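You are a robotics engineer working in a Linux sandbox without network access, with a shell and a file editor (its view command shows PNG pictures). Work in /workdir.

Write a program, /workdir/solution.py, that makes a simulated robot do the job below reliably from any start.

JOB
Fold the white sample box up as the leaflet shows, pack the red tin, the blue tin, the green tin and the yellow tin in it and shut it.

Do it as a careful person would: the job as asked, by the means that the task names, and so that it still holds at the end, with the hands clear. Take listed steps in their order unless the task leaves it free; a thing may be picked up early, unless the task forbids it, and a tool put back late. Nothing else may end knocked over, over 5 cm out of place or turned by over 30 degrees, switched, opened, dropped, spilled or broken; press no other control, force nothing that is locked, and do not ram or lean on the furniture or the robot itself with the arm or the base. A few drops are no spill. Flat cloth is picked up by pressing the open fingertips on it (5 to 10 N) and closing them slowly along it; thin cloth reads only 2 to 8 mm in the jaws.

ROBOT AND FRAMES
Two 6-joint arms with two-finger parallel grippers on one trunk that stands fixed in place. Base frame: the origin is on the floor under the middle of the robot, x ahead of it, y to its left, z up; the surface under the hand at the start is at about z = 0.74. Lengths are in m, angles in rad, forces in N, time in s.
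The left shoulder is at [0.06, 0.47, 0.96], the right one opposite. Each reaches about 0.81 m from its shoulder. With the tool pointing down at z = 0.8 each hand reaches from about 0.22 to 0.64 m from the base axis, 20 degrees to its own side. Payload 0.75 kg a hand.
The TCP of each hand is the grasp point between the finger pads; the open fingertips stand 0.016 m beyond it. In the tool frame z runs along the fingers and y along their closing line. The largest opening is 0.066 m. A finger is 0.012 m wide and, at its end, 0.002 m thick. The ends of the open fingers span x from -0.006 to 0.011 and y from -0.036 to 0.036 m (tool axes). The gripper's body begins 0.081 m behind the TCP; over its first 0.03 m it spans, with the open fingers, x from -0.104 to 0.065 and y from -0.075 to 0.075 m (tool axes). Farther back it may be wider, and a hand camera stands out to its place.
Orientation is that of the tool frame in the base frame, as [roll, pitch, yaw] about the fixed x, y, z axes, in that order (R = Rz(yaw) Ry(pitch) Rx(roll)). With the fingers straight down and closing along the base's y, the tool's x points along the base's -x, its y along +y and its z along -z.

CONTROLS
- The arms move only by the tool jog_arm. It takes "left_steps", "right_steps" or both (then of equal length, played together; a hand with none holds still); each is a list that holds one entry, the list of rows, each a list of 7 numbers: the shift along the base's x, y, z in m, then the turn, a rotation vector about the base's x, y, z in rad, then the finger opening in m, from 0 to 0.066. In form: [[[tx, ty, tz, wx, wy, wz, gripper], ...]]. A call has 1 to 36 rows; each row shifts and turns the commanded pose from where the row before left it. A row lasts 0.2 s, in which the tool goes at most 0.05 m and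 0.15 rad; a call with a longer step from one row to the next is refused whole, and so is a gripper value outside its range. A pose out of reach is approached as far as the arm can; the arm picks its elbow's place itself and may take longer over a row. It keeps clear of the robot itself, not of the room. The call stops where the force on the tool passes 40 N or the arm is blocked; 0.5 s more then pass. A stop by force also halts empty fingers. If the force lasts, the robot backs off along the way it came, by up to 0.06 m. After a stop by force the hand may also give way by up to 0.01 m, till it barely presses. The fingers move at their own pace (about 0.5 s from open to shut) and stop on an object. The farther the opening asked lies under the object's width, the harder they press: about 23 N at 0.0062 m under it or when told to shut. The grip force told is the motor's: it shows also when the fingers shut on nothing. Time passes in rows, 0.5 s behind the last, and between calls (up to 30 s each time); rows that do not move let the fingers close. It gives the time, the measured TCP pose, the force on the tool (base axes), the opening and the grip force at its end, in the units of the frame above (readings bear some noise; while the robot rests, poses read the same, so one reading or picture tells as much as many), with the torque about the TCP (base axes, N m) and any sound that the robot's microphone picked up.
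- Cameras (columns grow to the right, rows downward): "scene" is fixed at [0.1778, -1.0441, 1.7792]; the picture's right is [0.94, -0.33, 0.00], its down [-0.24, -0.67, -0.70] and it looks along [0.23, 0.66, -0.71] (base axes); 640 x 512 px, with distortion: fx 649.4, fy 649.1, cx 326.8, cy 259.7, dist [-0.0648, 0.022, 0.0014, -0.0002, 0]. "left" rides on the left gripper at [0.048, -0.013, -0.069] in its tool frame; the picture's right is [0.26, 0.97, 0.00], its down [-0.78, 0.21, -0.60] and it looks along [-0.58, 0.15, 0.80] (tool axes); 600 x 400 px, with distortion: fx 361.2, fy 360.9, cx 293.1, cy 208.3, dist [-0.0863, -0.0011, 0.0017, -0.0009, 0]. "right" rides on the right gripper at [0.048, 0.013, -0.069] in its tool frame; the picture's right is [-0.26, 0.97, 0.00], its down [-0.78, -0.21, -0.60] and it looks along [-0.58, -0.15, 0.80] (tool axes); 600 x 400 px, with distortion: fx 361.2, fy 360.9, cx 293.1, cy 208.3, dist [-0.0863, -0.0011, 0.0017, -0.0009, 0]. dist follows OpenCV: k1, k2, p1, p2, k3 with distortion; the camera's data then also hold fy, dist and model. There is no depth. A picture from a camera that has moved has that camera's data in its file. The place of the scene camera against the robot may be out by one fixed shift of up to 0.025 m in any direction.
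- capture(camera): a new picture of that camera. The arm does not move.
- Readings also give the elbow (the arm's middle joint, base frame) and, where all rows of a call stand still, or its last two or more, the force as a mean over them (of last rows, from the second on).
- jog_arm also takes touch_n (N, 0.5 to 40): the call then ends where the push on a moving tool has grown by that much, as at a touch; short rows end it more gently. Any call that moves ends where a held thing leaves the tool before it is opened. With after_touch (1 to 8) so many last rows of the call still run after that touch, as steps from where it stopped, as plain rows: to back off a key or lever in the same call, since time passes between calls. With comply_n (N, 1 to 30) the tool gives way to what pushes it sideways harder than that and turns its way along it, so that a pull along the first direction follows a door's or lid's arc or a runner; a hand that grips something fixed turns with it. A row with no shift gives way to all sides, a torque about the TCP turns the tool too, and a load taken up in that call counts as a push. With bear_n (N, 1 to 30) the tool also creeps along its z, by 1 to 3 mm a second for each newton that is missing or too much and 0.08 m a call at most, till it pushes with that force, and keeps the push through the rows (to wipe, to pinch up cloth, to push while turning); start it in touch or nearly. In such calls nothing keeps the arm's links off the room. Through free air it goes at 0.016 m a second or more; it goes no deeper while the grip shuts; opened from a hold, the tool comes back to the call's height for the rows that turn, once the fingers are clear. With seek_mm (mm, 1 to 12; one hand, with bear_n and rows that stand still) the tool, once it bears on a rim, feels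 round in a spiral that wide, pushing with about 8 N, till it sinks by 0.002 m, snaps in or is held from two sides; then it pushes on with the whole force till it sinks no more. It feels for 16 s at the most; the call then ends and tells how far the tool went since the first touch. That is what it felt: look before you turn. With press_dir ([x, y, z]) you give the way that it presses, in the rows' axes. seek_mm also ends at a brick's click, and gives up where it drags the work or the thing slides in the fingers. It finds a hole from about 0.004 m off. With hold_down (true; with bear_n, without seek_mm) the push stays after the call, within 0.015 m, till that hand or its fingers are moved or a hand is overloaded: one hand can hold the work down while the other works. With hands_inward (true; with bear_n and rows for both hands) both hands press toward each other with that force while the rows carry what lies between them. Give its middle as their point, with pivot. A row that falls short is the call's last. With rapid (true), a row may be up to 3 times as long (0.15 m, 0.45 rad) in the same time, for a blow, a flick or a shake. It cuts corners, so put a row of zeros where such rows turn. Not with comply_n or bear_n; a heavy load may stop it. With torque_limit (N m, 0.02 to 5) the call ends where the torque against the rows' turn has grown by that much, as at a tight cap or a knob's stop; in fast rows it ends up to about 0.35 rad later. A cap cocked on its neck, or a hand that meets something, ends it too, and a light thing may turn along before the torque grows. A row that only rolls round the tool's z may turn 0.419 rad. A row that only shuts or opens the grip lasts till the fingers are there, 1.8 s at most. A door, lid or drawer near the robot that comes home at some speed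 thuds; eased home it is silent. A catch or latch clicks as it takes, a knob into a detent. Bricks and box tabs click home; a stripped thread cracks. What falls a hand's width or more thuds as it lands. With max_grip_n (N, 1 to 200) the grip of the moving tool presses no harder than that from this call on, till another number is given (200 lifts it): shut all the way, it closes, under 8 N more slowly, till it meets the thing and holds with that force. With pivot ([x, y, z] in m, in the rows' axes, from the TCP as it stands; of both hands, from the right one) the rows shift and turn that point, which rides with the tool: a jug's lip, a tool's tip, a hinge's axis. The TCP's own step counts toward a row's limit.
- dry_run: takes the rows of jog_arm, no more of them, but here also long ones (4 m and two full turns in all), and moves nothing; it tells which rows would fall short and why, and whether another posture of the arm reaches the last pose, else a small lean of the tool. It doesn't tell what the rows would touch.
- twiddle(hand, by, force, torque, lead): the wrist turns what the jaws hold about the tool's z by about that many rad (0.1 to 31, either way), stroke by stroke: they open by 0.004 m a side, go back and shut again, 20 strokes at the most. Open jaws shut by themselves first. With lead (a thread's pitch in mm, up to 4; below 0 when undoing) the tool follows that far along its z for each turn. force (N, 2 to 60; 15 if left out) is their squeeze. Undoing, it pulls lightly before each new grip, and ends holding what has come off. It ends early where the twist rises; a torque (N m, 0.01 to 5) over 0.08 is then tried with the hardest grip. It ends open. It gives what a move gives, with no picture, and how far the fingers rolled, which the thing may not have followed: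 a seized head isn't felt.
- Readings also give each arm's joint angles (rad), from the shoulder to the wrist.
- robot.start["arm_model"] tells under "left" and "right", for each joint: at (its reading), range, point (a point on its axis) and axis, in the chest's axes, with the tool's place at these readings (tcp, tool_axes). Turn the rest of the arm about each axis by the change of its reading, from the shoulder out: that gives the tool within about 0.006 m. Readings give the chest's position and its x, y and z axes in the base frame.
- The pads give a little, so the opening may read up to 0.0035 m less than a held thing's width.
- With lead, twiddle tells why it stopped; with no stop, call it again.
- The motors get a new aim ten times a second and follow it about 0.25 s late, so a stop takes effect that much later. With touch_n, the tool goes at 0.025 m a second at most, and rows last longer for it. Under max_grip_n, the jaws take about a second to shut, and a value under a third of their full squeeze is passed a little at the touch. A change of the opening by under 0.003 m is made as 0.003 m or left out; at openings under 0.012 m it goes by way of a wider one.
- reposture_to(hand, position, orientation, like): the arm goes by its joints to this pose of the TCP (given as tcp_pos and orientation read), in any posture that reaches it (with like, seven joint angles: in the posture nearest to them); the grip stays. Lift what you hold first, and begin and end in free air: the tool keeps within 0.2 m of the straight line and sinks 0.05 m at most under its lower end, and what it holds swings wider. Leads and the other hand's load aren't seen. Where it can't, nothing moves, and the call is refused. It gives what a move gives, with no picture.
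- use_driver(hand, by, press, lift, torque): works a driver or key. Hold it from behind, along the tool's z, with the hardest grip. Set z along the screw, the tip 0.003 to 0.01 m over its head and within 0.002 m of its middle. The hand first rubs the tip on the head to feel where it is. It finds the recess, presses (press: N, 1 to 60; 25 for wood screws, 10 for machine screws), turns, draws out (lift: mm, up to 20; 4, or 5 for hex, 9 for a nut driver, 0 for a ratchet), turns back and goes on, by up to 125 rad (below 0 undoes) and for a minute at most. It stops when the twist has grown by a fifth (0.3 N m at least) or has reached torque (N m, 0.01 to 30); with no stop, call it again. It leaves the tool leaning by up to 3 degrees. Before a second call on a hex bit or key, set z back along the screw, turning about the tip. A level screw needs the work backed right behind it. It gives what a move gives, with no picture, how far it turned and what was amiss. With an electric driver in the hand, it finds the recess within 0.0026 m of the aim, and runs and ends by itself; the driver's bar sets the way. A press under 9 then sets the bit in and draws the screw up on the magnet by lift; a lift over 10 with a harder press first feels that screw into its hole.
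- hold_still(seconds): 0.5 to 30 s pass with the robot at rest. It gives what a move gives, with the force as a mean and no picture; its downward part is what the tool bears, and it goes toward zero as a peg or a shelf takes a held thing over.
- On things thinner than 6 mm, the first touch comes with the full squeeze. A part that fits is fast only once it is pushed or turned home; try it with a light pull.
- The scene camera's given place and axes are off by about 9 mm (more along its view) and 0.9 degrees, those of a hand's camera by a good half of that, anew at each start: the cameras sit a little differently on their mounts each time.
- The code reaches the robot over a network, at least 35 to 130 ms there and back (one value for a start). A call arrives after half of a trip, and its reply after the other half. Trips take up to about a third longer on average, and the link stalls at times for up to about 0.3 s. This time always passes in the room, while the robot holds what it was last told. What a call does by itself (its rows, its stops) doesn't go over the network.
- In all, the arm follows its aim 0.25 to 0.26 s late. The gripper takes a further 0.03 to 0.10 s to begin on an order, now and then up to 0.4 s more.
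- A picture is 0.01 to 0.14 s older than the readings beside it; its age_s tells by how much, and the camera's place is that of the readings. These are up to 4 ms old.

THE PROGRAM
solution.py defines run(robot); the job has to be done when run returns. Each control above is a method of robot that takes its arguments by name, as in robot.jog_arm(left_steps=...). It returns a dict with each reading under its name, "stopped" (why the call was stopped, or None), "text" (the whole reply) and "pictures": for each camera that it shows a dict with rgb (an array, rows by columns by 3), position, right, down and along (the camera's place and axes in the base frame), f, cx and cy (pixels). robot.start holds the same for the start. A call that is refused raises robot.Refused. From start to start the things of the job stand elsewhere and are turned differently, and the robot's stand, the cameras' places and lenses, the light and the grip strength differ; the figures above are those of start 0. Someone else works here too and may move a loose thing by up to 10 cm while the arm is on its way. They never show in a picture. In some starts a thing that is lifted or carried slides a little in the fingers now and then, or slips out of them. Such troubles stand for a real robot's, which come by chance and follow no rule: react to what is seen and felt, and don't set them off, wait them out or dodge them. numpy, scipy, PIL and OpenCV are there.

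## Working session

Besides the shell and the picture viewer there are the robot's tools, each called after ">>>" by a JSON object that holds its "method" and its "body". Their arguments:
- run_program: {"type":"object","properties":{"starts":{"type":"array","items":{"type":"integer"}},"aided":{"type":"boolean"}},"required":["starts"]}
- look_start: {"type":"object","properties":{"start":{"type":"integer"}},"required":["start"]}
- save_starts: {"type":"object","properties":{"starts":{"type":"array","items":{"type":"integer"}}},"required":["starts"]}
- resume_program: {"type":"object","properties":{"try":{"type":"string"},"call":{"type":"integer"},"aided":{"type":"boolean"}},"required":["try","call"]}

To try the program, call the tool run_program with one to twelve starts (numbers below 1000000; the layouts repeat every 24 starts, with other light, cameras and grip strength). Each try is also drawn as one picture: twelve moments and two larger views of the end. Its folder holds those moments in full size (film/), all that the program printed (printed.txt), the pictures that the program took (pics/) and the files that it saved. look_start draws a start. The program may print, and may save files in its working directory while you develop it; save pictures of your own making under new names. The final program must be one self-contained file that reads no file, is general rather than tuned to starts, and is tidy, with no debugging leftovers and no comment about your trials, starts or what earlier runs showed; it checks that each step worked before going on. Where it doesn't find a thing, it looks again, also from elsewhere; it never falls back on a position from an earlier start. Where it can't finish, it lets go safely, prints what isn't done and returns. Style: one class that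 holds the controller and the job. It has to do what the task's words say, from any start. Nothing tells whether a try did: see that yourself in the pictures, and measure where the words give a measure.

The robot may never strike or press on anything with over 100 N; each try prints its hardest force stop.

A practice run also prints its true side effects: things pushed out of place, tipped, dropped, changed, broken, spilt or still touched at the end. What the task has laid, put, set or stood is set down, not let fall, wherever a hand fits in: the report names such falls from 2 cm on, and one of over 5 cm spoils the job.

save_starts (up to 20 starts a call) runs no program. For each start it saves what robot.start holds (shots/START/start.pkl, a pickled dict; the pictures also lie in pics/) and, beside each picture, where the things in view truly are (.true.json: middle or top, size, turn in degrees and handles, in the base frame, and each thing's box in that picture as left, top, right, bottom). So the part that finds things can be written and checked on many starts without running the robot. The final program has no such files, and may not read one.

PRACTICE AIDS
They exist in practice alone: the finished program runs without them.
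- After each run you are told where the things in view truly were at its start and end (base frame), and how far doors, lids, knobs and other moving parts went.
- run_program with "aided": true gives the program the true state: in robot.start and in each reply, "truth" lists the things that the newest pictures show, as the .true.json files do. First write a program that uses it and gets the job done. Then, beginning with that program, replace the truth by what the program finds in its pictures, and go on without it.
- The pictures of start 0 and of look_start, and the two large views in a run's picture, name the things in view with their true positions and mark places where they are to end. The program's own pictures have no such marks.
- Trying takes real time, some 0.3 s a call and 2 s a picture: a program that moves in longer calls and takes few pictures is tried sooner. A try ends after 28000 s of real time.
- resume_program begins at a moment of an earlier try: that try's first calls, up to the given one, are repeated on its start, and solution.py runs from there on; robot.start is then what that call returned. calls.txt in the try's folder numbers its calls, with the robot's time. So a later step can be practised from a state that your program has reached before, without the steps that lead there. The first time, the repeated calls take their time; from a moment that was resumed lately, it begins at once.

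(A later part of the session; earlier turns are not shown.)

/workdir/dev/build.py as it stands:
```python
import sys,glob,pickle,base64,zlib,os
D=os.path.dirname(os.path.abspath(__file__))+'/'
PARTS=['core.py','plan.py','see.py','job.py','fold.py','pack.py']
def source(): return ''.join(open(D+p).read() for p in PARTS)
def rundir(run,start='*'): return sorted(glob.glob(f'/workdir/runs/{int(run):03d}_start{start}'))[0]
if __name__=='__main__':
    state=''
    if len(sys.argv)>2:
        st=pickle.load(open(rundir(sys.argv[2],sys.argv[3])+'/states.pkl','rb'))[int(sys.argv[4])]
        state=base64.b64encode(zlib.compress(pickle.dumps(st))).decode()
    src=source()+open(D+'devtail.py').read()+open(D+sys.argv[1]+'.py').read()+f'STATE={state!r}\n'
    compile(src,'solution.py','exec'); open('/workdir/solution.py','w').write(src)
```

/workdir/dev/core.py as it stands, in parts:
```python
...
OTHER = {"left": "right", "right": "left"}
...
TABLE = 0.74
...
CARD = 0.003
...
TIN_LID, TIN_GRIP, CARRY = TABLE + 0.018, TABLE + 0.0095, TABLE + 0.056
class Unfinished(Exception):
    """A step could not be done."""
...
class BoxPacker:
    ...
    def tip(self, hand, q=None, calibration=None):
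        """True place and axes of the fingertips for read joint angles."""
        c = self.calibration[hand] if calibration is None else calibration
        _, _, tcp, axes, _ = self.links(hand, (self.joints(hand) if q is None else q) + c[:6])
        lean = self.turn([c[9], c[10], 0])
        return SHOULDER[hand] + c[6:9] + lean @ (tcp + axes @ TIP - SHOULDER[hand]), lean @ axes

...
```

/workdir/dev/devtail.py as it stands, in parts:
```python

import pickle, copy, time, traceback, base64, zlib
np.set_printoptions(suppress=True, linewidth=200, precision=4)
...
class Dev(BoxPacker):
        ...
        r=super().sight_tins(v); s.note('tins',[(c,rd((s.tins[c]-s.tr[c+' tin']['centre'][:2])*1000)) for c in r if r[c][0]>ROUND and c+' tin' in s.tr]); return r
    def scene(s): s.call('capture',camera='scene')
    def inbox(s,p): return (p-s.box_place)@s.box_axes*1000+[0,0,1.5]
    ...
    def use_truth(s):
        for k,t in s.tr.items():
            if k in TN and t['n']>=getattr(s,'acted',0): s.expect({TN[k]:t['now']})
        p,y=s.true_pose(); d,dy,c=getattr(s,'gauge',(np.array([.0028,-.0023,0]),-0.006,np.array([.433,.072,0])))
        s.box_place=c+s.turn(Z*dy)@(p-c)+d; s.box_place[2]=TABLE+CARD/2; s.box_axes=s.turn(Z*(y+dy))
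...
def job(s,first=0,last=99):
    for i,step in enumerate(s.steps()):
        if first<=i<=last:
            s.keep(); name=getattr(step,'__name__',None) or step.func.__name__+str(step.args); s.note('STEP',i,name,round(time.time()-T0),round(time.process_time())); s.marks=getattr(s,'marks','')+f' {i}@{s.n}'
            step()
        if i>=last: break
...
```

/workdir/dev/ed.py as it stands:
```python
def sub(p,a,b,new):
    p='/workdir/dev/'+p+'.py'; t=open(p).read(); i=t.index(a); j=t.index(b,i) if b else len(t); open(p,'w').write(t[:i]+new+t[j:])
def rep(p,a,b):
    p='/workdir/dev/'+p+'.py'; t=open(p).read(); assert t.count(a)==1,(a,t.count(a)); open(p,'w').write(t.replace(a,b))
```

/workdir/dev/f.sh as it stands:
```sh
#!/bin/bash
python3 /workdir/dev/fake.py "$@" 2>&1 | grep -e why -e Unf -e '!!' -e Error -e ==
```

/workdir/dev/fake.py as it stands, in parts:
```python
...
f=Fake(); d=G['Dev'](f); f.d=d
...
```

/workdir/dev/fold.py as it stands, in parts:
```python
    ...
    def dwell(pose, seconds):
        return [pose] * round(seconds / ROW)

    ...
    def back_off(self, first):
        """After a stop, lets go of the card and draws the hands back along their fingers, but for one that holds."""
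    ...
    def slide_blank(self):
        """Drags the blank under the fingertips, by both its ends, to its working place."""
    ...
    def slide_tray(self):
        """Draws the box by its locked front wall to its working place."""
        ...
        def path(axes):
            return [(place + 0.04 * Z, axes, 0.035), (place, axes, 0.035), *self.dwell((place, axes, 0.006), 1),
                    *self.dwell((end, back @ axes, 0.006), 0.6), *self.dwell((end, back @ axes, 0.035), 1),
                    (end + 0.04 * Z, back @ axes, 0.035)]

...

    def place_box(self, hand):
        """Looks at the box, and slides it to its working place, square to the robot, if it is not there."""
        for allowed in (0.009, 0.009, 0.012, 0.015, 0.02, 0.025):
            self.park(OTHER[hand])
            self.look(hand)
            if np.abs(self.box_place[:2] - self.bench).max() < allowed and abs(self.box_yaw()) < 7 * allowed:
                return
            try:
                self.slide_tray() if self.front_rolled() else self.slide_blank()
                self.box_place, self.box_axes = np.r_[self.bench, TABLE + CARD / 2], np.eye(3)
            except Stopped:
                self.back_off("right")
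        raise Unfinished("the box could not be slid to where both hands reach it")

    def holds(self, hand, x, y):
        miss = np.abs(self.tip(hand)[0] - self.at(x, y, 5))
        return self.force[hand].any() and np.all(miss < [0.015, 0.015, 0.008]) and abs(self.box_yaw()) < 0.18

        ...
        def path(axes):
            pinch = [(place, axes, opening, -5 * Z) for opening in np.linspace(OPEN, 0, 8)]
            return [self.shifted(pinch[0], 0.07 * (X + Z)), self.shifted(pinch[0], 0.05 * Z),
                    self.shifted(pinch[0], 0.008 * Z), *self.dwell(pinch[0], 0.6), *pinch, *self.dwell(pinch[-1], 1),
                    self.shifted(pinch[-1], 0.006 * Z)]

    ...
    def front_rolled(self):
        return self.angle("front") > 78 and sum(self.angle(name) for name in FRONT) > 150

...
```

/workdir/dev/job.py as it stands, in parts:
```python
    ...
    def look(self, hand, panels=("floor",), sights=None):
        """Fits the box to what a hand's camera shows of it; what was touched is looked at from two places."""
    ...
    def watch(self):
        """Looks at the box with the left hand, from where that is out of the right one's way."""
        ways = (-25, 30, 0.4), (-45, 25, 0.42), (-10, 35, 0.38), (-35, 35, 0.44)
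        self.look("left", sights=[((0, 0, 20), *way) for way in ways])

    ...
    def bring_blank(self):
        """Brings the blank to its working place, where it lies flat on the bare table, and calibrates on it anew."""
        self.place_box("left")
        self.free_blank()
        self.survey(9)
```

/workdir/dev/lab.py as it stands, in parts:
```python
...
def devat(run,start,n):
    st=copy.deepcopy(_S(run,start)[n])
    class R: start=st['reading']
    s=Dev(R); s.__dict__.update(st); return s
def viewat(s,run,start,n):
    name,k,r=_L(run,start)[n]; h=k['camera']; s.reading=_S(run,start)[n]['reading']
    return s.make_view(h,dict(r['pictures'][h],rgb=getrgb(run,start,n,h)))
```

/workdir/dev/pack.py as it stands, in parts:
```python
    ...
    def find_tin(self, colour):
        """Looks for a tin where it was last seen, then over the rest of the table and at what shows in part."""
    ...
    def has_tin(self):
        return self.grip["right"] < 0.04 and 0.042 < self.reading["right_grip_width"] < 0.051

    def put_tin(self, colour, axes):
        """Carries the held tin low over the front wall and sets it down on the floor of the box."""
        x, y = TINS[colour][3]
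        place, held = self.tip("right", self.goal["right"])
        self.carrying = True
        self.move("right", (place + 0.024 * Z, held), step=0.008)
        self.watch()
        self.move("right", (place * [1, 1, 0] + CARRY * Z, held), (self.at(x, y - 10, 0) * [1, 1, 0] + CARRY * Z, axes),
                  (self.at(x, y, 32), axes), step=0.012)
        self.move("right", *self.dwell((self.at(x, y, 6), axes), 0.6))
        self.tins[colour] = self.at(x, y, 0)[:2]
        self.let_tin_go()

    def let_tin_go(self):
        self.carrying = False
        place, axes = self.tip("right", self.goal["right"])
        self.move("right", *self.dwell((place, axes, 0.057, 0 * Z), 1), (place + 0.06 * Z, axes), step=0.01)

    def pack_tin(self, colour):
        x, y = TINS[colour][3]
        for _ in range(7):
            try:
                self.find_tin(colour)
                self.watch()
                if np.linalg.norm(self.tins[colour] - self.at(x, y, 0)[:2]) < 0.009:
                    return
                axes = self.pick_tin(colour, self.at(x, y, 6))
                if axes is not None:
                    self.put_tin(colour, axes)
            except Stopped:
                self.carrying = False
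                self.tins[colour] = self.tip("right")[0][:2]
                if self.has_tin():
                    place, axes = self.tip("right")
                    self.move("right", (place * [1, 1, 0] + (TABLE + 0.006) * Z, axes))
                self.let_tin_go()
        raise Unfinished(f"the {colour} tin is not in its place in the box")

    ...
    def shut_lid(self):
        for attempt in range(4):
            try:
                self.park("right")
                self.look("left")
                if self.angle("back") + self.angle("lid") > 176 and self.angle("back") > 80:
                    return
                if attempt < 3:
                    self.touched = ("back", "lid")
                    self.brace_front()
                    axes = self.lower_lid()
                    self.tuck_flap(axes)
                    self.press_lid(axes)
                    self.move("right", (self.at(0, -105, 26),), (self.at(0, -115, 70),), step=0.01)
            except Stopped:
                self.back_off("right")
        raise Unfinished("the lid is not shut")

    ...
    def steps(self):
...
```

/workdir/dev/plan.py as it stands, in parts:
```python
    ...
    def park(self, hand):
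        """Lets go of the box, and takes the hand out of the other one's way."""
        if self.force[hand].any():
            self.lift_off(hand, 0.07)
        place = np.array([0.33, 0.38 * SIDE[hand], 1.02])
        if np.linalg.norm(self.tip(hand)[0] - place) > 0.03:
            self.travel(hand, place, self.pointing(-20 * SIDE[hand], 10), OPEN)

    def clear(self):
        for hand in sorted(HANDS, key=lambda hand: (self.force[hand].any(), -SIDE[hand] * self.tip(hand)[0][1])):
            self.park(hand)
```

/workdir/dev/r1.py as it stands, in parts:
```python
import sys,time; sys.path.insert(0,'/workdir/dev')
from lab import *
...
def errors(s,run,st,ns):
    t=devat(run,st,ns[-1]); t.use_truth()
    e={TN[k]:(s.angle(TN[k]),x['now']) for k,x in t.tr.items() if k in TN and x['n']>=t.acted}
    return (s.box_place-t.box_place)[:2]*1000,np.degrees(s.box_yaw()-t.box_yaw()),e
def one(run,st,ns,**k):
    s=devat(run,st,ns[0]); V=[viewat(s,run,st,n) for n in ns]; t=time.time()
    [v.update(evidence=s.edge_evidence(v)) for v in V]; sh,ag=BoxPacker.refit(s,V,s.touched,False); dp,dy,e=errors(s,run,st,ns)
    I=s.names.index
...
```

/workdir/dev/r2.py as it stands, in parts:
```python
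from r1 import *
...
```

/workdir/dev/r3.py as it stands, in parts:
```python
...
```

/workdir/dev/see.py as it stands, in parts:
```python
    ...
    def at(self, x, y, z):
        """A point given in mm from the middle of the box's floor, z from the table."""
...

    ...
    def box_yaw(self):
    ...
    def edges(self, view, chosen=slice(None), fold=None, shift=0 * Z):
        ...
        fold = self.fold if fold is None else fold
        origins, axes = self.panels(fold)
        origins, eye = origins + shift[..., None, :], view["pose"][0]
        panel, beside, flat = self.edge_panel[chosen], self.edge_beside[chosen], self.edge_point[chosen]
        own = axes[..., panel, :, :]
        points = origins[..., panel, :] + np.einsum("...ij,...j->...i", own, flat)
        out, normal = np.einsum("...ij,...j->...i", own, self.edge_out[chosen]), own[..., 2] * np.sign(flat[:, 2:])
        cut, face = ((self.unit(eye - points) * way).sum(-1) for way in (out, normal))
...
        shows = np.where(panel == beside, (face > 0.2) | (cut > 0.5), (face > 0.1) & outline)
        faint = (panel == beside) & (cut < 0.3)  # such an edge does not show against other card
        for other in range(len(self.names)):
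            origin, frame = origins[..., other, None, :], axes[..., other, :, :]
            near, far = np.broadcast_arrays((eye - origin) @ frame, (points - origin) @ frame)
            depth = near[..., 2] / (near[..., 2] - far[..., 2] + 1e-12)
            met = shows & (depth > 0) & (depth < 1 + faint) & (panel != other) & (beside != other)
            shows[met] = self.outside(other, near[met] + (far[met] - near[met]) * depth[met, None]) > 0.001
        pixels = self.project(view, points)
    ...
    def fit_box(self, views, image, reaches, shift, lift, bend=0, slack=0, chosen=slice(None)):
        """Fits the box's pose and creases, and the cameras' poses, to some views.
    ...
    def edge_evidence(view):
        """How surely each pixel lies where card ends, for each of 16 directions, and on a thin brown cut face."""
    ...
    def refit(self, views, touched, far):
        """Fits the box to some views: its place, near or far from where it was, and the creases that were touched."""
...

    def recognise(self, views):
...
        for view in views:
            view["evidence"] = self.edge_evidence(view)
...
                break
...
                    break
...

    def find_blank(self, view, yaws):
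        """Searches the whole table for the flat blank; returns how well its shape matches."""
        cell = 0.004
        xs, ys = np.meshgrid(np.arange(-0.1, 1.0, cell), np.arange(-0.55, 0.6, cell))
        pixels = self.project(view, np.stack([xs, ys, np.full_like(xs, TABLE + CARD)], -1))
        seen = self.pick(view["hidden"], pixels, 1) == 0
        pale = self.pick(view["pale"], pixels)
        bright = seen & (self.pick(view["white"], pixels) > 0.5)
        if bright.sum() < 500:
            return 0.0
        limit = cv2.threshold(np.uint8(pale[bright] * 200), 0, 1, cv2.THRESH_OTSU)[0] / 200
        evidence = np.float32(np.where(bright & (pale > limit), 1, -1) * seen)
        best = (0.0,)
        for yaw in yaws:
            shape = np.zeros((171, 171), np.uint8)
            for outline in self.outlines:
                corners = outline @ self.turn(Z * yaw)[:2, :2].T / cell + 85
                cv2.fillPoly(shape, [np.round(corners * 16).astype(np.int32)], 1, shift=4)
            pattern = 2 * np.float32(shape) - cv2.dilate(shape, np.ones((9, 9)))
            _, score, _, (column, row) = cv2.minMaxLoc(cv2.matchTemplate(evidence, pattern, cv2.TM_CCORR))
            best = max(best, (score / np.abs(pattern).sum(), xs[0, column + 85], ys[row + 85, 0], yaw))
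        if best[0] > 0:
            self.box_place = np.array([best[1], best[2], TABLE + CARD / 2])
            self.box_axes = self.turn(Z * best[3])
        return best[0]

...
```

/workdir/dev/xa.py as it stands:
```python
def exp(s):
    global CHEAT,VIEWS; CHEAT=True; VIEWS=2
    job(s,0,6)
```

View /workdir/v/a.png

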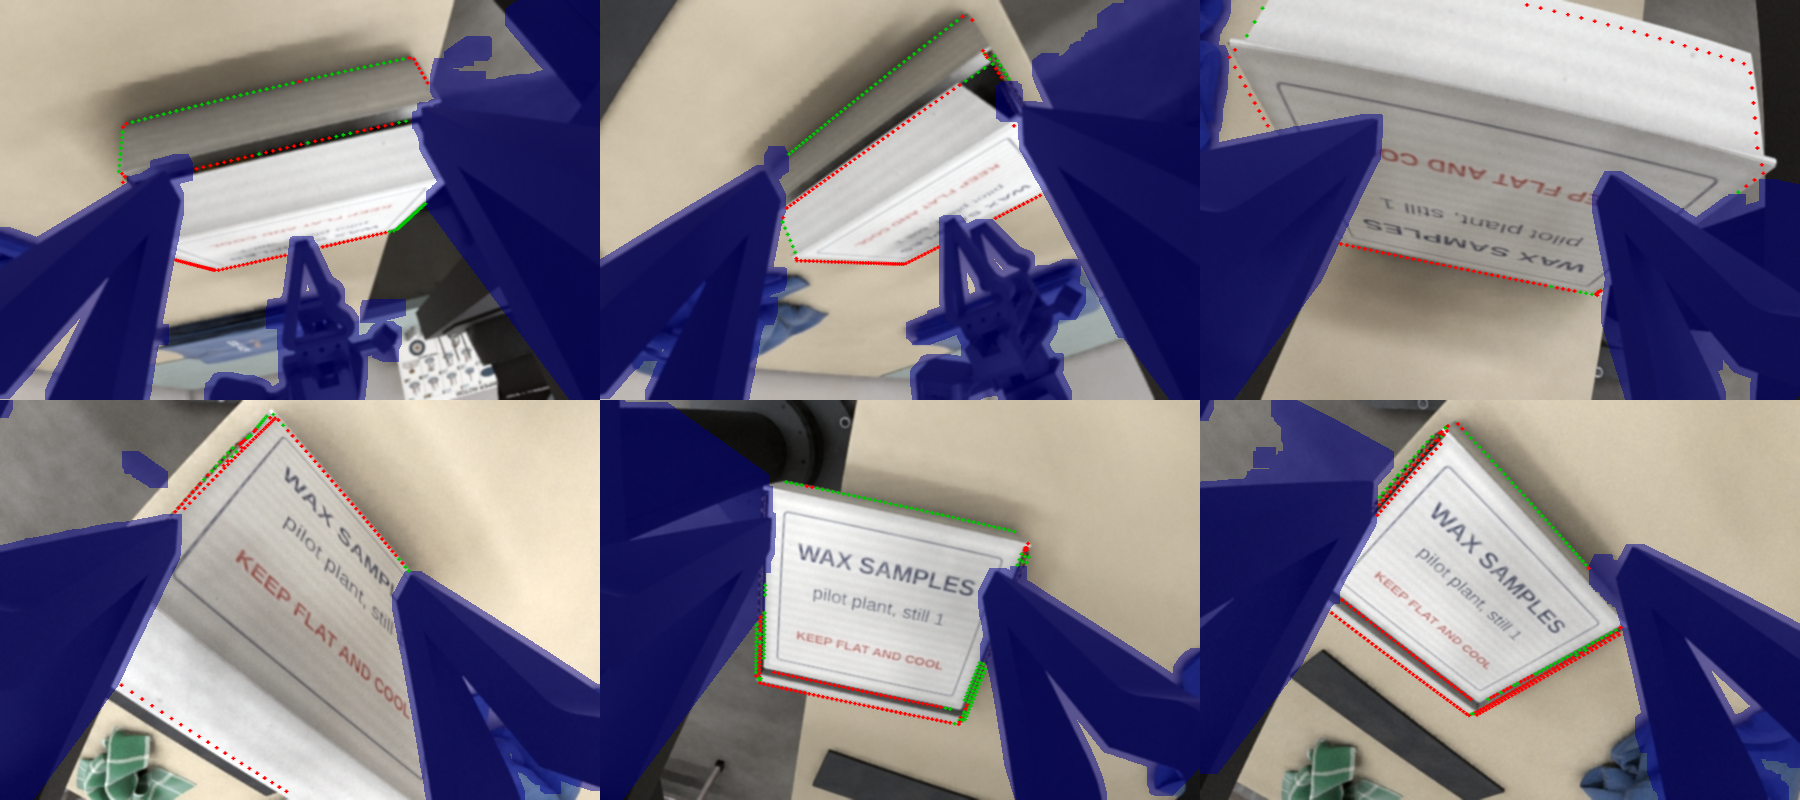

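```bash
cd /workdir; export OMP_NUM_THREADS=1 OPENBLAS_NUM_THREADS=1; cat > /tmp/e.py <<'E'
import sys; sys.path.insert(0,'/workdir/dev')
from ed import *
sub('see','    def recognise','    def find_blank','''    def recognise(self, views):
        """Fits the box to some views, ever more freely, and keeps the best fit; returns whether that is a good one."""
        best = before = (0, self.box_place, self.box_axes, self.fold)
        for view in views:
            view["evidence"] = self.edge_evidence(view)
        for touched, far in dict.fromkeys([((), False), (self.touched, False), (self.touched, True)]):
            if far and best[0]:
                break
            _, self.box_place, self.box_axes, self.fold = before
            for handicap in (20, 35):
                showing, agreeing = self.refit(views, touched, far)
                merit = agreeing.sum() - 0.7 * showing.sum() - handicap
                if merit > best[0]:
                    best = merit, self.box_place, self.box_axes, self.fold
                amiss = tuple(itertools.compress(self.names, agreeing + 8 < 0.5 * showing))
                if "floor" in amiss or set(amiss) <= set(self.touched):
                    break
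                touched, far = touched + amiss, False
        _, self.box_place, self.box_axes, self.fold = best
        return best[0] > 0

''')
rep('see','''        outline = ((np.abs(fold[..., np.maximum(panel, beside)]) > 0.7)
                   & (((eye - origins) * axes[..., 2]).sum(-1) > 0)[..., beside])
''','''        bent = np.abs(fold[..., np.maximum(panel, beside)]) * (panel != beside)
        points = points + out * np.minimum(bent, 1.6)[..., None] * MITRE
        outline = (bent > 0.7) & (((eye - origins) * axes[..., 2]).sum(-1) > 0)[..., beside]
''')
E
python3 /tmp/e.py; cat > /tmp/t.py <<'E'
import sys; sys.path.insert(0,'/workdir/dev')
from r1 import *
import lab
for k in (0,0.0004,0.0007,0.001):
    lab.MITRE=k; out=[]
    for run,st,ns in ((48,13,[289,291]),(48,13,[296,300]),(48,17,[363,365]),(48,17,[370]),(48,13,[506,508]),(48,17,[576,578]),(47,7,[478,480])):
        s=devat(run,st,ns[-1]); s.use_truth(); V=[viewat(s,run,st,n) for n in ns]
        sh,ag=s.fit_box(V,'card',(6,4,3,2,2),.005,.0005,.01,.001); out.append(f"{ag.sum()/sh.sum():.2f} {errors(s,run,st,ns)[0][1]:.1f}")
    print(k,out)
E
python3 /tmp/t.py
```

```text
0 ['0.92 1.2', '0.89 -1.0', '0.94 2.3', '0.98 2.3', '0.78 -1.1', '0.81 -0.9', '0.72 2.1']
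0.0004 ['0.93 1.1', '0.85 -0.9', '0.94 2.2', '0.98 2.0', '0.82 -1.3', '0.84 -1.2', '0.70 2.8']
0.0007 ['0.94 0.9', '0.80 -1.2', '0.93 2.0', '0.98 1.6', '0.83 -1.3', '0.87 -1.5', '0.68 3.4']
0.001 ['0.77 -0.6', '0.77 -1.5', '0.80 2.9', '0.81 0.5', '0.83 -1.8', '0.86 -1.7', '0.68 4.1']
```

```bash
cd /workdir; export OMP_NUM_THREADS=1 OPENBLAS_NUM_THREADS=1; cat > /tmp/e.py <<'E'
import sys; sys.path.insert(0,'/workdir/dev')
from ed import *
rep('see','[..., None] * MITRE','[..., None] * CARD / 8  # a crease bulges')
sub('fold','    def place_box','    def holds','''    def in_place(self, allowed):
        return np.abs(self.box_place[:2] - self.bench).max() < allowed and abs(self.box_yaw()) < 7 * allowed

    def place_box(self, hand, allowed=0.014):
        """Looks at the box, and slides it to its working place, square to the robot, if it is not there."""
        for more in (0, 0, 0.003, 0.006, 0.01, 0.015):
            self.park(OTHER[hand])
            self.look(hand)
            if self.in_place(allowed + more):
                return
            try:
                self.slide_tray() if self.front_rolled() else self.slide_blank()
                self.box_place, self.box_axes = np.r_[self.bench, TABLE + CARD / 2], np.eye(3)
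            except Stopped:
                self.back_off("right")
        raise Unfinished("the box could not be slid to where both hands reach it")

''')
rep('job','self.place_box("left")','self.place_box("left", 0.009)')
rep('pack','''                self.find_tin(colour)
                self.watch()
''','''                self.find_tin(colour)
                self.watch()
                if not self.in_place(0.03):
                    self.place_box("right")
                    continue
''')
rep('pack','''        self.watch()
        self.move("right", (place * [1, 1, 0] + CARRY * Z, held), (self.at(x, y - 10, 0) * [1, 1, 0] + CARRY * Z, axes),
                  (self.at(x, y, 32), axes), step=0.012)
        self.move("right", *self.dwell((self.at(x, y, 6), axes), 0.6))
        self.tins[colour] = self.at(x, y, 0)[:2]
        self.let_tin_go()
''','''        self.watch()
        if self.in_place(0.035):
            self.move("right", (place * [1, 1, 0] + CARRY * Z, held),
                      (self.at(x, y - 10, 0) * [1, 1, 0] + CARRY * Z, axes), (self.at(x, y, 32), axes), step=0.012)
            place, held = self.at(x, y, 6), axes
        self.move("right", *self.dwell((place, held), 0.6))
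        self.tins[colour] = place[:2]
        self.let_tin_go()
''')
rep('pack','''                if attempt < 3:
                    self.touched''','''                if attempt < 3:
                    if not self.in_place(0.02):
                        self.place_box("left")
                    self.touched''')
open('/workdir/dev/pack.py','a').write('''
    def let_go(self):
        """Sets down what is held, and takes both hands clear as far as they can be."""
        for move in (self.set_tin_down, functools.partial(self.back_off, "right"), self.clear):
            with contextlib.suppress(Unfinished, self.robot.Refused):
                move()

    def do(self, step):
        """Does a step; if it fails, once more from the beginning with the hands clear."""
        try:
            step()
        except (Unfinished, self.robot.Refused):
            self.let_go()
            step()

    def do_job(self):
        try:
            for step in self.steps():
                self.do(step)
            print("The box is folded, packed and shut.")
        except (Unfinished, self.robot.Refused) as trouble:
            self.let_go()
            print(f"The box is not packed and shut: {trouble}.")
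''')
rep('pack','''                self.carrying = False
                self.tins[colour] = self.tip("right")[0][:2]
                if self.has_tin():
                    place, axes = self.tip("right")
                    self.move("right", (place * [1, 1, 0] + (TABLE + 0.006) * Z, axes))
                self.let_tin_go()
''','''                self.tins[colour] = self.tip("right")[0][:2]
                self.set_tin_down() if self.has_tin() else self.let_tin_go()
''')
rep('pack','''    def pack_tin(self''','''    def set_tin_down(self):
        """Lowers a tin that is held until it rests on something, and lets it go there."""
        if self.carrying and self.has_tin():
            place, axes = self.tip("right")
            with contextlib.suppress(Stopped):
                self.move("right", (place * [1, 1, 0] + (TABLE + 0.006) * Z, axes))
            self.let_tin_go()

    def pack_tin(self''')
rep('pack','self.set_tin_down() if self.has_tin() else self.let_tin_go()','self.set_tin_down() if self.carrying and self.has_tin() else self.let_tin_go()')
rep('devtail','''            step()
''','''            s.do(step)
''')
rep('devtail','''    def scene(s)''','''    def let_go(s):
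        print(s.n,'LETGO',sys.exc_info()[1],[f.name for f in traceback.extract_tb(sys.exc_info()[2])][2:-1]); super().let_go()
    def scene(s)''')
rep('devtail','import pickle, copy,','import sys, pickle, copy,')
open('/workdir/dev/xa.py','w').write('''def exp(s):
    global CHEAT,MAXSTOP; CHEAT=True; MAXSTOP=8
    job(s)
''')
E
python3 /tmp/e.py; python3 dev/build.py xa; (dev/f.sh 2 -.22 .3 > /tmp/a.txt & python3 dev/r2.py 48_17 104 600 none > /tmp/b.txt 2>&1; wait); cat /tmp/a.txt /tmp/b.txt; python3 dev/r2.py 48_13 500 600 all
```

```text
==  0@0 1@31 2@34 3@123 4@140 5@149 6@173 7@190 8@208 9@218 10@237 11@247 12@285 13@324 14@342 15@359 16@369 17@372 18@390 19@407 20@425 21@443 22@467 468 1368
[379] False 6s  1   92/104 d[0, 0] 0.3  |  1 far  92/104 d[0, 0] 0.3 
68 looks 1s
[506] True 2s  1   137/231 d[1, -7] -0.1 beR=85/89 beL=85/89 |  1  ['rim'] 207/267 d[2, -8] -0.1 beR=85/89 beL=85/89 inner=283/279 |  1   202/231 d[0, 0] -0.3 beR=84/89 beL=85/89
1 looks 2s
```

```bash
cd /workdir; python3 dev/build.py xa; tail -4 solution.py
```

```text
def exp(s):
    global CHEAT,MAXSTOP; CHEAT=True; MAXSTOP=8
    job(s)
STATE=''
```

>>> {"method": "run_program", "body": {"starts": [1,2,3,4,6,8,9,10,11,20], "aided": true}}

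```text
start 1: the program ran to its end; ended at 1722 s after 516 calls; force stops 0; side effects: sample box is still touched; picture: runs/051_start1/film.png
truly, at the start (base frame, m): white sample box middle [0.413, -0.017, 0.741], turned 22.0 degrees; red tin middle [0.554, -0.224, 0.754], turned 93.0 degrees; white sample box inside top [0.412, -0.015, 0.743], turned 22.0 degrees; blue tin middle [0.478, -0.244, 0.754], turned 102.0 degrees; green tin middle [0.403, -0.264, 0.754], turned 111.0 degrees; yellow tin middle [0.328, -0.284, 0.754], turned 120.0 degrees; white sample box back wall middle [0.375, 0.077, 0.741], turned to -0.0 degrees (shut 90.0, open 0.0); white sample box left back ear middle [0.273, 0.036, 0.741], turned to 0.0 degrees (shut 90.0, open 0.0); white sample box lid middle [0.34, 0.167, 0.741], turned to -0.0 degrees (shut 90.0, open 0.0); white sample box left side middle [0.31, -0.058, 0.741], turned to 0.0 degrees (shut 90.0, open 0.0); white sample box left lid wing middle [0.244, 0.131, 0.741], turned to 0.0 degrees (shut 90.0, open 0.0); white sample box right back ear middle [0.479, 0.118, 0.741], turned to 0.0 degrees (shut 90.0, open 0.0); white sample box right side middle [0.516, 0.024, 0.741], turned to 0.0 degrees (shut 90.0, open 0.0); white sample box right lid wing middle [0.433, 0.207, 0.741], turned to 0.0 degrees (shut 90.0, open 0.0); green cloth middle [0.46, -0.464, 0.758], its own corners [[0.438, -0.356, 0.741], [0.443, -0.473, 0.745], [0.451, -0.629, 0.741], [0.55, -0.395, 0.741]], 38% lying open; white sample box front wall middle [0.45, -0.111, 0.741], turned to -0.0 degrees (shut 90.0, open 0.0)
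truly, at the end (base frame, m): white sample box middle [0.412, -0.011, 0.741], turned 4.0 degrees; red tin middle [0.554, -0.224, 0.754], turned 93.0 degrees; white sample box inside top [0.412, -0.009, 0.743], turned 4.0 degrees; blue tin middle [0.478, -0.244, 0.754], turned 102.0 degrees; green tin middle [0.403, -0.264, 0.754], turned 111.0 degrees; yellow tin middle [0.328, -0.284, 0.754], turned 120.0 degrees; white sample box back wall middle [0.405, 0.09, 0.742], turned to 0.0 degrees (shut 90.0, open 0.0); white sample box right back ear middle [0.476, 0.074, 0.761], turned to 84.9 degrees (shut 90.0, open 0.0); white sample box left back ear middle [0.335, 0.064, 0.764], turned to 85.3 degrees (shut 90.0, open 0.0); white sample box right side middle [0.503, -0.005, 0.761], turned to 89.7 degrees (shut 90.0, open 0.0); white sample box left side middle [0.318, -0.017, 0.761], turned to 81.4 degrees (shut 90.0, open 0.0); white sample box lid middle [0.399, 0.186, 0.742], turned to -0.0 degrees (shut 90.0, open 0.0); white sample box right front ear middle [0.485, -0.087, 0.761], turned to 83.6 degrees (shut 90.0, open 0.0); white sample box left front ear middle [0.347, -0.096, 0.764], turned to 84.9 degrees (shut 90.0, open 0.0); white sample box front wall middle [0.419, -0.112, 0.742], turned to -0.0 degrees (shut 90.0, open 0.0); white sample box right lid wing middle [0.5, 0.195, 0.742], turned to 0.0 degrees (shut 90.0, open 0.0)
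truly, parts that move: white sample box back wall turns from 90 (shut) to 0 (open) degrees: -0 at the start, -0 to 1.1 on the way, 0 at the end; white sample box left back ear turns from 90 (shut) to 0 (open) degrees: 0 at the start, -68.3 to 149.1 on the way, 85.3 at the end; white sample box lid turns from 90 (shut) to 0 (open) degrees: -0 at the start, -0 to -0 on the way, -0 at the end; white sample box left side turns from 90 (shut) to 0 (open) degrees: 0 at the start, 0 to 157.4 on the way, 81.4 at the end; white sample box left lid wing turns from 90 (shut) to 0 (open) degrees: 0 at the start, 0 to 0.1 on the way, 0 at the end; white sample box right back ear turns from 90 (shut) to 0 (open) degrees: 0 at the start, -70.8 to 149.4 on the way, 84.9 at the end; white sample box right side turns from 90 (shut) to 0 (open) degrees: 0 at the start, 0 to 158.1 on the way, 89.7 at the end; white sample box right lid wing turns from 90 (shut) to 0 (open) degrees: 0 at the start, 0 to 0.1 on the way, 0 at the end
146 LETGO the right side does not come off the table []
  why (joints, room, card, arm): [113, 38, 47, 18, -4, 5, -1, 37, 27] at [16, 5, 16, 1, 16, 1, 16, 5, 10]
  why (joints, room, card, arm): [114, 38, 46, 16, -3, 141, -2, 27, 27] at [16, 5, 16, 1, 16, 10, 16, 5, 10]
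194 LETGO the right hand has no room for its work ['achieve', 'pry_side', 'perform', 'choose']
434 LETGO the front wall is not locked []
ve
<run_path>.Unfinished: the front wall is not locked

During handling of the above exception, another exception occurred:

Traceback (most recent call last): 1950, in run 1955, in exp 1946, in job 1816, in do 1463, in fold_front 1242, in achieve
<run_path>.Unfinished: the front wall is not locked

 0@0 1@32 2@34 3@94 4@192 5@255 6@279 7@296 8@314 9@324 10@343 11@353
516  box [412, -11, 741] y4 t0 beL=85 sL=81 beR=85 sR=90 feL=85 feR=84
== end @516 t=1722

start 2: the program ran to its end; ended at 2287 s after 782 calls; force stops 3, the hardest at 40 N; side effects: shirt was pushed out of place; picture: runs/051_start2/film.png
truly, at the start (base frame, m): white sample box middle [0.471, -0.059, 0.745], turned -4.0 degrees; red tin middle [0.319, -0.265, 0.754], turned -101.0 degrees; white sample box inside top [0.471, -0.057, 0.747], turned -4.0 degrees; blue tin middle [0.397, -0.264, 0.754], turned -92.0 degrees; green tin middle [0.475, -0.263, 0.754], turned -83.0 degrees; yellow tin middle [0.553, -0.262, 0.754], turned -74.0 degrees; white sample box left back ear middle [0.368, 0.05, 0.743], turned to -0.0 degrees (shut 90.0, open 0.0); white sample box left side middle [0.36, -0.051, 0.742], turned to 0.0 degrees (shut 90.0, open 0.0); white sample box back wall middle [0.479, 0.042, 0.746], turned to -0.6 degrees (shut 90.0, open 0.0); white sample box left lid wing middle [0.385, 0.148, 0.742], turned to 0.1 degrees (shut 90.0, open 0.0); white sample box lid middle [0.486, 0.138, 0.745], turned to 0.0 degrees (shut 90.0, open 0.0); white sample box left front ear middle [0.353, -0.153, 0.742], turned to 0.6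 degrees (shut 90.0, open 0.0); tin carrier middle [0.436, -0.264, 0.743], turned -89.0 degrees; green cloth middle [0.46, -0.464, 0.758], its own corners [[0.438, -0.356, 0.741], [0.443, -0.473, 0.745], [0.451, -0.629, 0.741], [0.55, -0.395, 0.741]], 38% lying open; white sample box front wall middle [0.464, -0.16, 0.745], turned to 0.8 degrees (shut 90.0, open 0.0); white sample box wall top middle [0.462, -0.183, 0.746], turned to 0.4 degrees (shut 90.0, open 0.0)
truly, at the end (base frame, m): white sample box middle [0.405, -0.003, 0.741], turned 4.0 degrees; red tin middle [0.368, 0.02, 0.751], turned -47.0 degrees; white sample box inside top [0.405, -0.002, 0.743], turned 4.0 degrees; blue tin middle [0.45, 0.028, 0.751], turned -2.0 degrees; green tin middle [0.475, -0.263, 0.754], turned -83.0 degrees; yellow tin middle [0.553, -0.262, 0.754], turned -74.0 degrees; white sample box left lid wing middle [0.306, 0.156, 0.821], turned to 88.4 degrees (shut 90.0, open 0.0); white sample box lid flap middle [0.389, 0.222, 0.875], turned to 65.7 degrees (shut 90.0, open 0.0); white sample box left back ear middle [0.33, 0.072, 0.761], turned to 84.7 degrees (shut 90.0, open 0.0); white sample box lid middle [0.393, 0.17, 0.809], turned to 19.1 degrees (shut 90.0, open 0.0); white sample box left side middle [0.314, -0.01, 0.761], turned to 90.0 degrees (shut 90.0, open 0.0); green cloth middle [0.46, -0.464, 0.758], its own corners [[0.438, -0.356, 0.741], [0.443, -0.473, 0.745], [0.451, -0.629, 0.741], [0.55, -0.395, 0.741]], 38% lying open; white sample box back wall middle [0.398, 0.096, 0.749], turned to 23.3 degrees (shut 90.0, open 0.0); white sample box right lid wing middle [0.478, 0.168, 0.821], turned to 98.4 degrees (shut 90.0, open 0.0); white sample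 box wall top middle [0.411, -0.082, 0.781], turned to 81.7 degrees (shut 90.0, open 0.0); white sample box inner wall middle [0.411, -0.078, 0.762], turned to 97.1 degrees (shut 90.0, open 0.0)
truly, parts that move: white sample box left back ear turns from 90 (shut) to 0 (open) degrees: -0 at the start, -73.3 to 148.7 on the way, 84.7 at the end; white sample box left side turns from 90 (shut) to 0 (open) degrees: 0 at the start, 0 to 158.9 on the way, 90 at the end; white sample box back wall turns from 90 (shut) to 0 (open) degrees: -0.6 at the start, -1.5 to 80.3 on the way, 23.3 at the end; white sample box left lid wing turns from 90 (shut) to 0 (open) degrees: 0.1 at the start, 0.1 to 172 on the way, 88.4 at the end; white sample box lid turns from 90 (shut) to 0 (open) degrees: 0 at the start, -0.4 to 41.8 on the way, 19.1 at the end; white sample box left front ear turns from 90 (shut) to 0 (open) degrees: 0.6 at the start, -73.3 to 146.7 on the way, 89.5 at the end; white sample box front wall turns from 90 (shut) to 0 (open) degrees: 0.8 at the start, -0 to 90.5 on the way, 89.3 at the end; white sample box wall top turns from 90 (shut) to 0 (open) degrees: 0.4 at the start, -0 to 86.5 on the way, 81.7 at the end
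m can row 21 (row 21: joint 4 at its end (1 is at the shoulder); short by 0.004 m and 0.087 rad)
751 right hand out of reach, approached as far as the arm can row 22 (row 22: joint 4, 6 at its end (1 is at the shoulder); short by 0.008 m and 0.07 rad)
753 right hand out of reach, approached as far as the arm can row 1 (row 1: joint 4, 6 at its end (1 is at the shoulder); short by 0.021 m and 0.035 rad)
757 right hand out of reach, approached as far as the arm can row 3 (row 3: joint 6 at its end (1 is at the shoulder); short by 0.006 m and 0.087 rad)
759 right hand out of reach, approached as far as the arm can row 16 (row 16: joint 6 at its end (1 is at the shoulder); short by 0.003 m and 0.087 rad)
760 right hand out of reach, approached as far as the arm can row 10 (row 10: joint 6 at its end (1 is at the shoulder); short by 0.004 m and 0.07 rad)
762 right hand out of reach, approached as far as the arm can row 20 (row 20: joint 6 at its end (1 is at the shoulder); short by 0.005 m and 0.052 rad)
767 right hand out of reach, approached as far as the arm can row 1 (row 1: joint 6 at its end (1 is at the shoulder); short by 0.031 m and 0.07 rad)
769 right hand out of reach, approached as far as the arm can row 2 (row 2: joint 6 at its end (1 is at the shoulder); short by 0.008 m and 0.0 rad)
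771 right hand out of reach, approached as far as the arm can row 9 (row 9: joint 5 at its end (1 is at the shoulder); short by 0.012 m and 0.052 rad)
775 right hand out of reach, approached as far as the arm can row 9 (row 9: joint 6 at its end (1 is at the shoulder); short by 0.005 m and 0.052 rad)
777 right hand out of reach, approached as far as the arm can row 9 (row 9: joint 5 at its end (1 is at the shoulder); short by 0.007 m and 0.035 rad)
781 right hand out of reach, approached as far as the arm can row 8 (row 8: joint 6 at its end (1 is at the shoulder); short by 0.003 m and 0.017 rad)
nd_tin
<run_path>.Unfinished: the green tin was not found

During handling of the above exception, another exception occurred:

Traceback (most recent call last): 1950, in run 1955, in exp 1946, in job 1816, in do 1711, in pack_tin
<run_path>.Unfinished: the green tin is not in its place in the box

 0@0 1@31 2@34 3@369 4@399 5@408 6@432 7@449 8@475 9@485 10@504 11@514 12@560 13@595 14@612 15@630 16@640 17@643 18@661 19@681
782  box [405, -3, 741] y4 t0 beL=85 sL=90 back=23 wL=88 lid=19 feL=90 front?=89 rim=82 inner?=97 flap=66 wR=98 beR?=84 sR?=89 feR?=90
== end @782 t=2286

start 3: the program ran to its end; ended at 1542 s after 478 calls; force stops 0; side effects: none; picture: runs/051_start3/film.png
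truly, at the start (base frame, m): white sample box middle [0.464, 0.0, 0.741], turned -12.0 degrees; red tin middle [0.367, -0.243, 0.754], turned -102.0 degrees; white sample box inside top [0.464, 0.002, 0.743], turned -12.0 degrees; blue tin middle [0.445, -0.242, 0.754], turned -93.0 degrees; green tin middle [0.523, -0.242, 0.754], turned -84.0 degrees; yellow tin middle [0.601, -0.241, 0.754], turned -75.0 degrees; white sample box left side middle [0.355, 0.024, 0.741], turned to 0.0 degrees (shut 90.0, open 0.0); white sample box left back ear middle [0.378, 0.122, 0.741], turned to 0.0 degrees (shut 90.0, open 0.0); green cloth middle [0.51, -0.414, 0.758], its own corners [[0.488, -0.306, 0.741], [0.493, -0.423, 0.745], [0.501, -0.579, 0.741], [0.6, -0.345, 0.741]], 38% lying open; white sample box back wall middle [0.486, 0.099, 0.741], turned to -0.0 degrees (shut 90.0, open 0.0); white sample box left front ear middle [0.334, -0.076, 0.741], turned to 0.0 degrees (shut 90.0, open 0.0); white sample box left lid wing middle [0.408, 0.217, 0.741], turned to 0.0 degrees (shut 90.0, open 0.0); tin carrier middle [0.484, -0.242, 0.743], turned -90.0 degrees; white sample box lid middle [0.507, 0.193, 0.741], turned to -0.0 degrees (shut 90.0, open 0.0); white sample box front wall middle [0.442, -0.099, 0.741], turned to -0.0 degrees (shut 90.0, open 0.0); white sample box wall top middle [0.437, -0.121, 0.741], turned to 0.0 degrees (shut 90.0, open 0.0)
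truly, at the end (base frame, m): white sample box inside top [0.407, -0.004, 0.743], turned -2.0 degrees; green cloth middle [0.51, -0.414, 0.758], its own corners [[0.488, -0.306, 0.741], [0.493, -0.423, 0.745], [0.501, -0.579, 0.741], [0.6, -0.345, 0.741]], 38% lying open; tin carrier middle [0.484, -0.242, 0.743], turned -90.0 degrees; folded blue t-shirt middle [0.536, 0.523, 0.769], turned -89.0 degrees; folded blue t-shirt middle [0.542, 0.527, 0.749], turned -91.0 degrees; white sample box wall top middle [0.404, -0.084, 0.781], turned to 81.2 degrees (shut 90.0, open 0.0); white sample box front wall middle [0.404, -0.088, 0.761], turned to 89.3 degrees (shut 90.0, open 0.0); white sample box inner wall middle [0.405, -0.081, 0.762], turned to 97.6 degrees (shut 90.0, open 0.0); white sample box back wall middle [0.41, 0.077, 0.761], turned to 86.9 degrees (shut 90.0, open 0.0); white sample box lid flap middle [0.405, -0.076, 0.761], turned to 84.7 degrees (shut 90.0, open 0.0)
truly, parts that move: white sample box left side turns from 90 (shut) to 0 (open) degrees: 0 at the start, 0 to 159.5 on the way, 90.1 at the end; white sample box left back ear turns from 90 (shut) to 0 (open) degrees: 0 at the start, -75.1 to 148.3 on the way, 89.3 at the end; white sample box back wall turns from 90 (shut) to 0 (open) degrees: -0 at the start, -0 to 90.7 on the way, 86.9 at the end; white sample box left front ear turns from 90 (shut) to 0 (open) degrees: 0 at the start, -75.1 to 147.7 on the way, 89.5 at the end; white sample box left lid wing turns from 90 (shut) to 0 (open) degrees: 0 at the start, 0 to 172 on the way, 95.2 at the end; white sample box lid turns from 90 (shut) to 0 (open) degrees: -0 at the start, -0 to 94.7 on the way, 94.7 at the end; white sample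 box front wall turns from 90 (shut) to 0 (open) degrees: -0 at the start, -0.1 to 90.4 on the way, 89.3 at the end; white sample box wall top turns from 90 (shut) to 0 (open) degrees: 0 at the start, 0 to 98 on the way, 81.2 at the end
265 heard click, click
272 PERC d[0, -1] -0.1 *front=73/89 *inner=189/268
 0@0 1@33 2@35 3@101 4@116 5@132 6@157 7@174 8@193 9@203 10@221 11@231 12@272 13@307 14@326 15@344 16@355 17@358 18@376 19@393 20@411 21@453 22@477
478  box [407, -6, 741] y-2 t0 sL?=90 beL=89 back=87 feL=90 wL?=95 lid?=95 front=89 rim=81 inner=98 flap?=85 beR?=89 sR?=90 feR?=90 wR?=95
== end @478 t=1542

start 4: the program ran to its end; ended at 1544 s after 470 calls; force stops 0; side effects: none; picture: runs/051_start4/film.png
truly, at the start (base frame, m): white sample box middle [0.351, 0.042, 0.741], turned -1.0 degrees; red tin middle [0.317, -0.244, 0.754], turned -99.0 degrees; white sample box inside top [0.351, 0.044, 0.743], turned -1.0 degrees; blue tin middle [0.395, -0.24, 0.754], turned -90.0 degrees; green tin middle [0.473, -0.236, 0.754], turned -81.0 degrees; yellow tin middle [0.551, -0.232, 0.754], turned -72.0 degrees; green cloth middle [0.46, -0.414, 0.758], its own corners [[0.438, -0.306, 0.741], [0.443, -0.423, 0.745], [0.451, -0.579, 0.741], [0.55, -0.346, 0.741]], 38% lying open; tin carrier middle [0.434, -0.238, 0.743], turned -87.0 degrees; leaflet middle [0.733, -0.335, 0.873], turned -96.0 degrees; white sample box left side middle [0.24, 0.044, 0.741], turned to 0.0 degrees (shut 90.0, open 0.0); white sample box left back ear middle [0.242, 0.145, 0.741], turned to 0.0 degrees (shut 90.0, open 0.0); white sample box back wall middle [0.353, 0.143, 0.741], turned to -0.0 degrees (shut 90.0, open 0.0); white sample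 box left front ear middle [0.238, -0.058, 0.741], turned to 0.0 degrees (shut 90.0, open 0.0); white sample box front wall middle [0.349, -0.059, 0.741], turned to -0.0 degrees (shut 90.0, open 0.0); white sample box wall top middle [0.348, -0.082, 0.741], turned to -0.0 degrees (shut 90.0, open 0.0); white sample box inner wall middle [0.348, -0.104, 0.741], turned to -0.0 degrees (shut 90.0, open 0.0)
truly, at the end (base frame, m): white sample box inside top [0.393, 0.0, 0.743], turned 1.0 degrees; green cloth middle [0.46, -0.414, 0.758], its own corners [[0.438, -0.306, 0.741], [0.443, -0.423, 0.745], [0.451, -0.579, 0.741], [0.55, -0.346, 0.741]], 38% lying open; folded blue t-shirt middle [0.487, 0.523, 0.769], turned -89.0 degrees; tin carrier middle [0.434, -0.238, 0.743], turned -87.0 degrees; folded blue t-shirt middle [0.492, 0.527, 0.749], turned -91.0 degrees; white sample box wall top middle [0.394, -0.081, 0.781], turned to 81.3 degrees (shut 90.0, open 0.0); white sample box back wall middle [0.392, 0.08, 0.761], turned to 87.0 degrees (shut 90.0, open 0.0); white sample box front wall middle [0.394, -0.084, 0.761], turned to 89.3 degrees (shut 90.0, open 0.0); white sample box inner wall middle [0.394, -0.077, 0.762], turned to 97.5 degrees (shut 90.0, open 0.0); white sample box lid flap middle [0.394, -0.072, 0.759], turned to 84.1 degrees (shut 90.0, open 0.0); leaflet middle [0.733, -0.335, 0.873], turned -96.0 degrees
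truly, parts that move: white sample box left side turns from 90 (shut) to 0 (open) degrees: 0 at the start, 0 to 159 on the way, 90.1 at the end; white sample box left back ear turns from 90 (shut) to 0 (open) degrees: 0 at the start, -73.5 to 148.9 on the way, 89.3 at the end; white sample box back wall turns from 90 (shut) to 0 (open) degrees: -0 at the start, -0 to 90.7 on the way, 87 at the end; white sample box left front ear turns from 90 (shut) to 0 (open) degrees: 0 at the start, -73.6 to 149.6 on the way, 89.5 at the end; white sample box front wall turns from 90 (shut) to 0 (open) degrees: -0 at the start, -0.1 to 90.3 on the way, 89.3 at the end; white sample box wall top turns from 90 (shut) to 0 (open) degrees: -0 at the start, -0 to 98 on the way, 81.3 at the end; white sample box inner wall turns from 90 (shut) to 0 (open) degrees: -0 at the start, -0 to 110.1 on the way, 97.5 at the end; white sample box right side turns from 90 (shut) to 0 (open) degrees: 0 at the start, 0 to 157.9 on the way, 90 at the end
273 heard click, click
280 PERC d[0, -1] 0.0 *front=70/89 *inner=198/268
 0@0 1@34 2@36 3@96 4@111 5@141 6@165 7@182 8@200 9@210 10@229 11@239 12@280 13@319 14@337 15@361 16@371 17@374 18@392 19@409 20@427 21@445 22@469
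470  box [393, -2, 741] y1 t0 sL?=90 beL=89 back=87 feL=90 front=89 rim=81 inner=98 sR?=90 flap?=84 lid?=95 wL?=88 wR?=99 beR?=89 feR?=90
== end @470 t=1544

start 6: the program ran to its end; ended at 1752 s after 516 calls; force stops 3, the hardest at 53 N; side effects: none; picture: runs/051_start6/film.png
truly, at the start (base frame, m): white sample box middle [0.435, 0.025, 0.741], turned 12.0 degrees; red tin middle [0.367, -0.236, 0.754], turned -109.0 degrees; white sample box inside top [0.435, 0.026, 0.743], turned 12.0 degrees; blue tin middle [0.445, -0.246, 0.754], turned -100.0 degrees; green tin middle [0.522, -0.256, 0.754], turned -91.0 degrees; yellow tin middle [0.599, -0.266, 0.754], turned -82.0 degrees; white sample box left side middle [0.326, 0.002, 0.741], turned to 0.0 degrees (shut 90.0, open 0.0); white sample box left back ear middle [0.307, 0.101, 0.741], turned to 0.0 degrees (shut 90.0, open 0.0); white sample box back wall middle [0.415, 0.124, 0.741], turned to -0.0 degrees (shut 90.0, open 0.0); white sample box left front ear middle [0.347, -0.098, 0.741], turned to -0.0 degrees (shut 90.0, open 0.0); white sample box left lid wing middle [0.296, 0.2, 0.741], turned to 0.0 degrees (shut 90.0, open 0.0); white sample box front wall middle [0.456, -0.075, 0.741], turned to -0.0 degrees (shut 90.0, open 0.0); white sample box lid middle [0.396, 0.218, 0.741], turned to 0.0 degrees (shut 90.0, open 0.0); tin carrier middle [0.483, -0.251, 0.743], turned -97.0 degrees; green cloth middle [0.46, -0.464, 0.758], its own corners [[0.438, -0.356, 0.741], [0.443, -0.473, 0.745], [0.451, -0.629, 0.741], [0.55, -0.395, 0.741]], 38% lying open; white sample box wall top middle [0.46, -0.097, 0.741], turned to -0.0 degrees (shut 90.0, open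 0.0)
truly, at the end (base frame, m): white sample box inside top [0.403, 0.006, 0.743], turned 1.0 degrees; folded blue t-shirt middle [0.487, 0.473, 0.769], turned -89.0 degrees; green cloth middle [0.46, -0.464, 0.758], its own corners [[0.438, -0.356, 0.741], [0.443, -0.473, 0.745], [0.451, -0.629, 0.741], [0.55, -0.395, 0.741]], 38% lying open; folded blue t-shirt middle [0.492, 0.477, 0.749], turned -91.0 degrees; tin carrier middle [0.483, -0.251, 0.743], turned -97.0 degrees; white sample box wall top middle [0.404, -0.074, 0.781], turned to 79.5 degrees (shut 90.0, open 0.0); white sample box back wall middle [0.402, 0.087, 0.761], turned to 87.0 degrees (shut 90.0, open 0.0); white sample box front wall middle [0.404, -0.077, 0.761], turned to 89.3 degrees (shut 90.0, open 0.0); white sample box inner wall middle [0.404, -0.07, 0.763], turned to 99.3 degrees (shut 90.0, open 0.0); white sample box lid flap middle [0.403, -0.066, 0.76], turned to 84.3 degrees (shut 90.0, open 0.0)
truly, parts that move: white sample box left side turns from 90 (shut) to 0 (open) degrees: 0 at the start, 0 to 159.9 on the way, 90 at the end; white sample box left back ear turns from 90 (shut) to 0 (open) degrees: 0 at the start, -76.5 to 148.4 on the way, 89.3 at the end; white sample box back wall turns from 90 (shut) to 0 (open) degrees: -0 at the start, -0 to 90.6 on the way, 87 at the end; white sample box left front ear turns from 90 (shut) to 0 (open) degrees: -0 at the start, -76.6 to 148.7 on the way, 89.5 at the end; white sample box left lid wing turns from 90 (shut) to 0 (open) degrees: 0 at the start, 0 to 172 on the way, 100.4 at the end; white sample box front wall turns from 90 (shut) to 0 (open) degrees: -0 at the start, -0.1 to 90.5 on the way, 89.3 at the end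; white sample box lid turns from 90 (shut) to 0 (open) degrees: 0 at the start, 0 to 95.1 on the way, 95.1 at the end; white sample box wall top turns from 90 (shut) to 0 (open) degrees: -0 at the start, -0 to 97.6 on the way, 79.5 at the end
107 STOP row 14 (right hand): the force on the tool passed
117 STOP row 14 (right hand): the force on the tool passed
281 PERC d[-2, -1] -0.1 *inner=234/70
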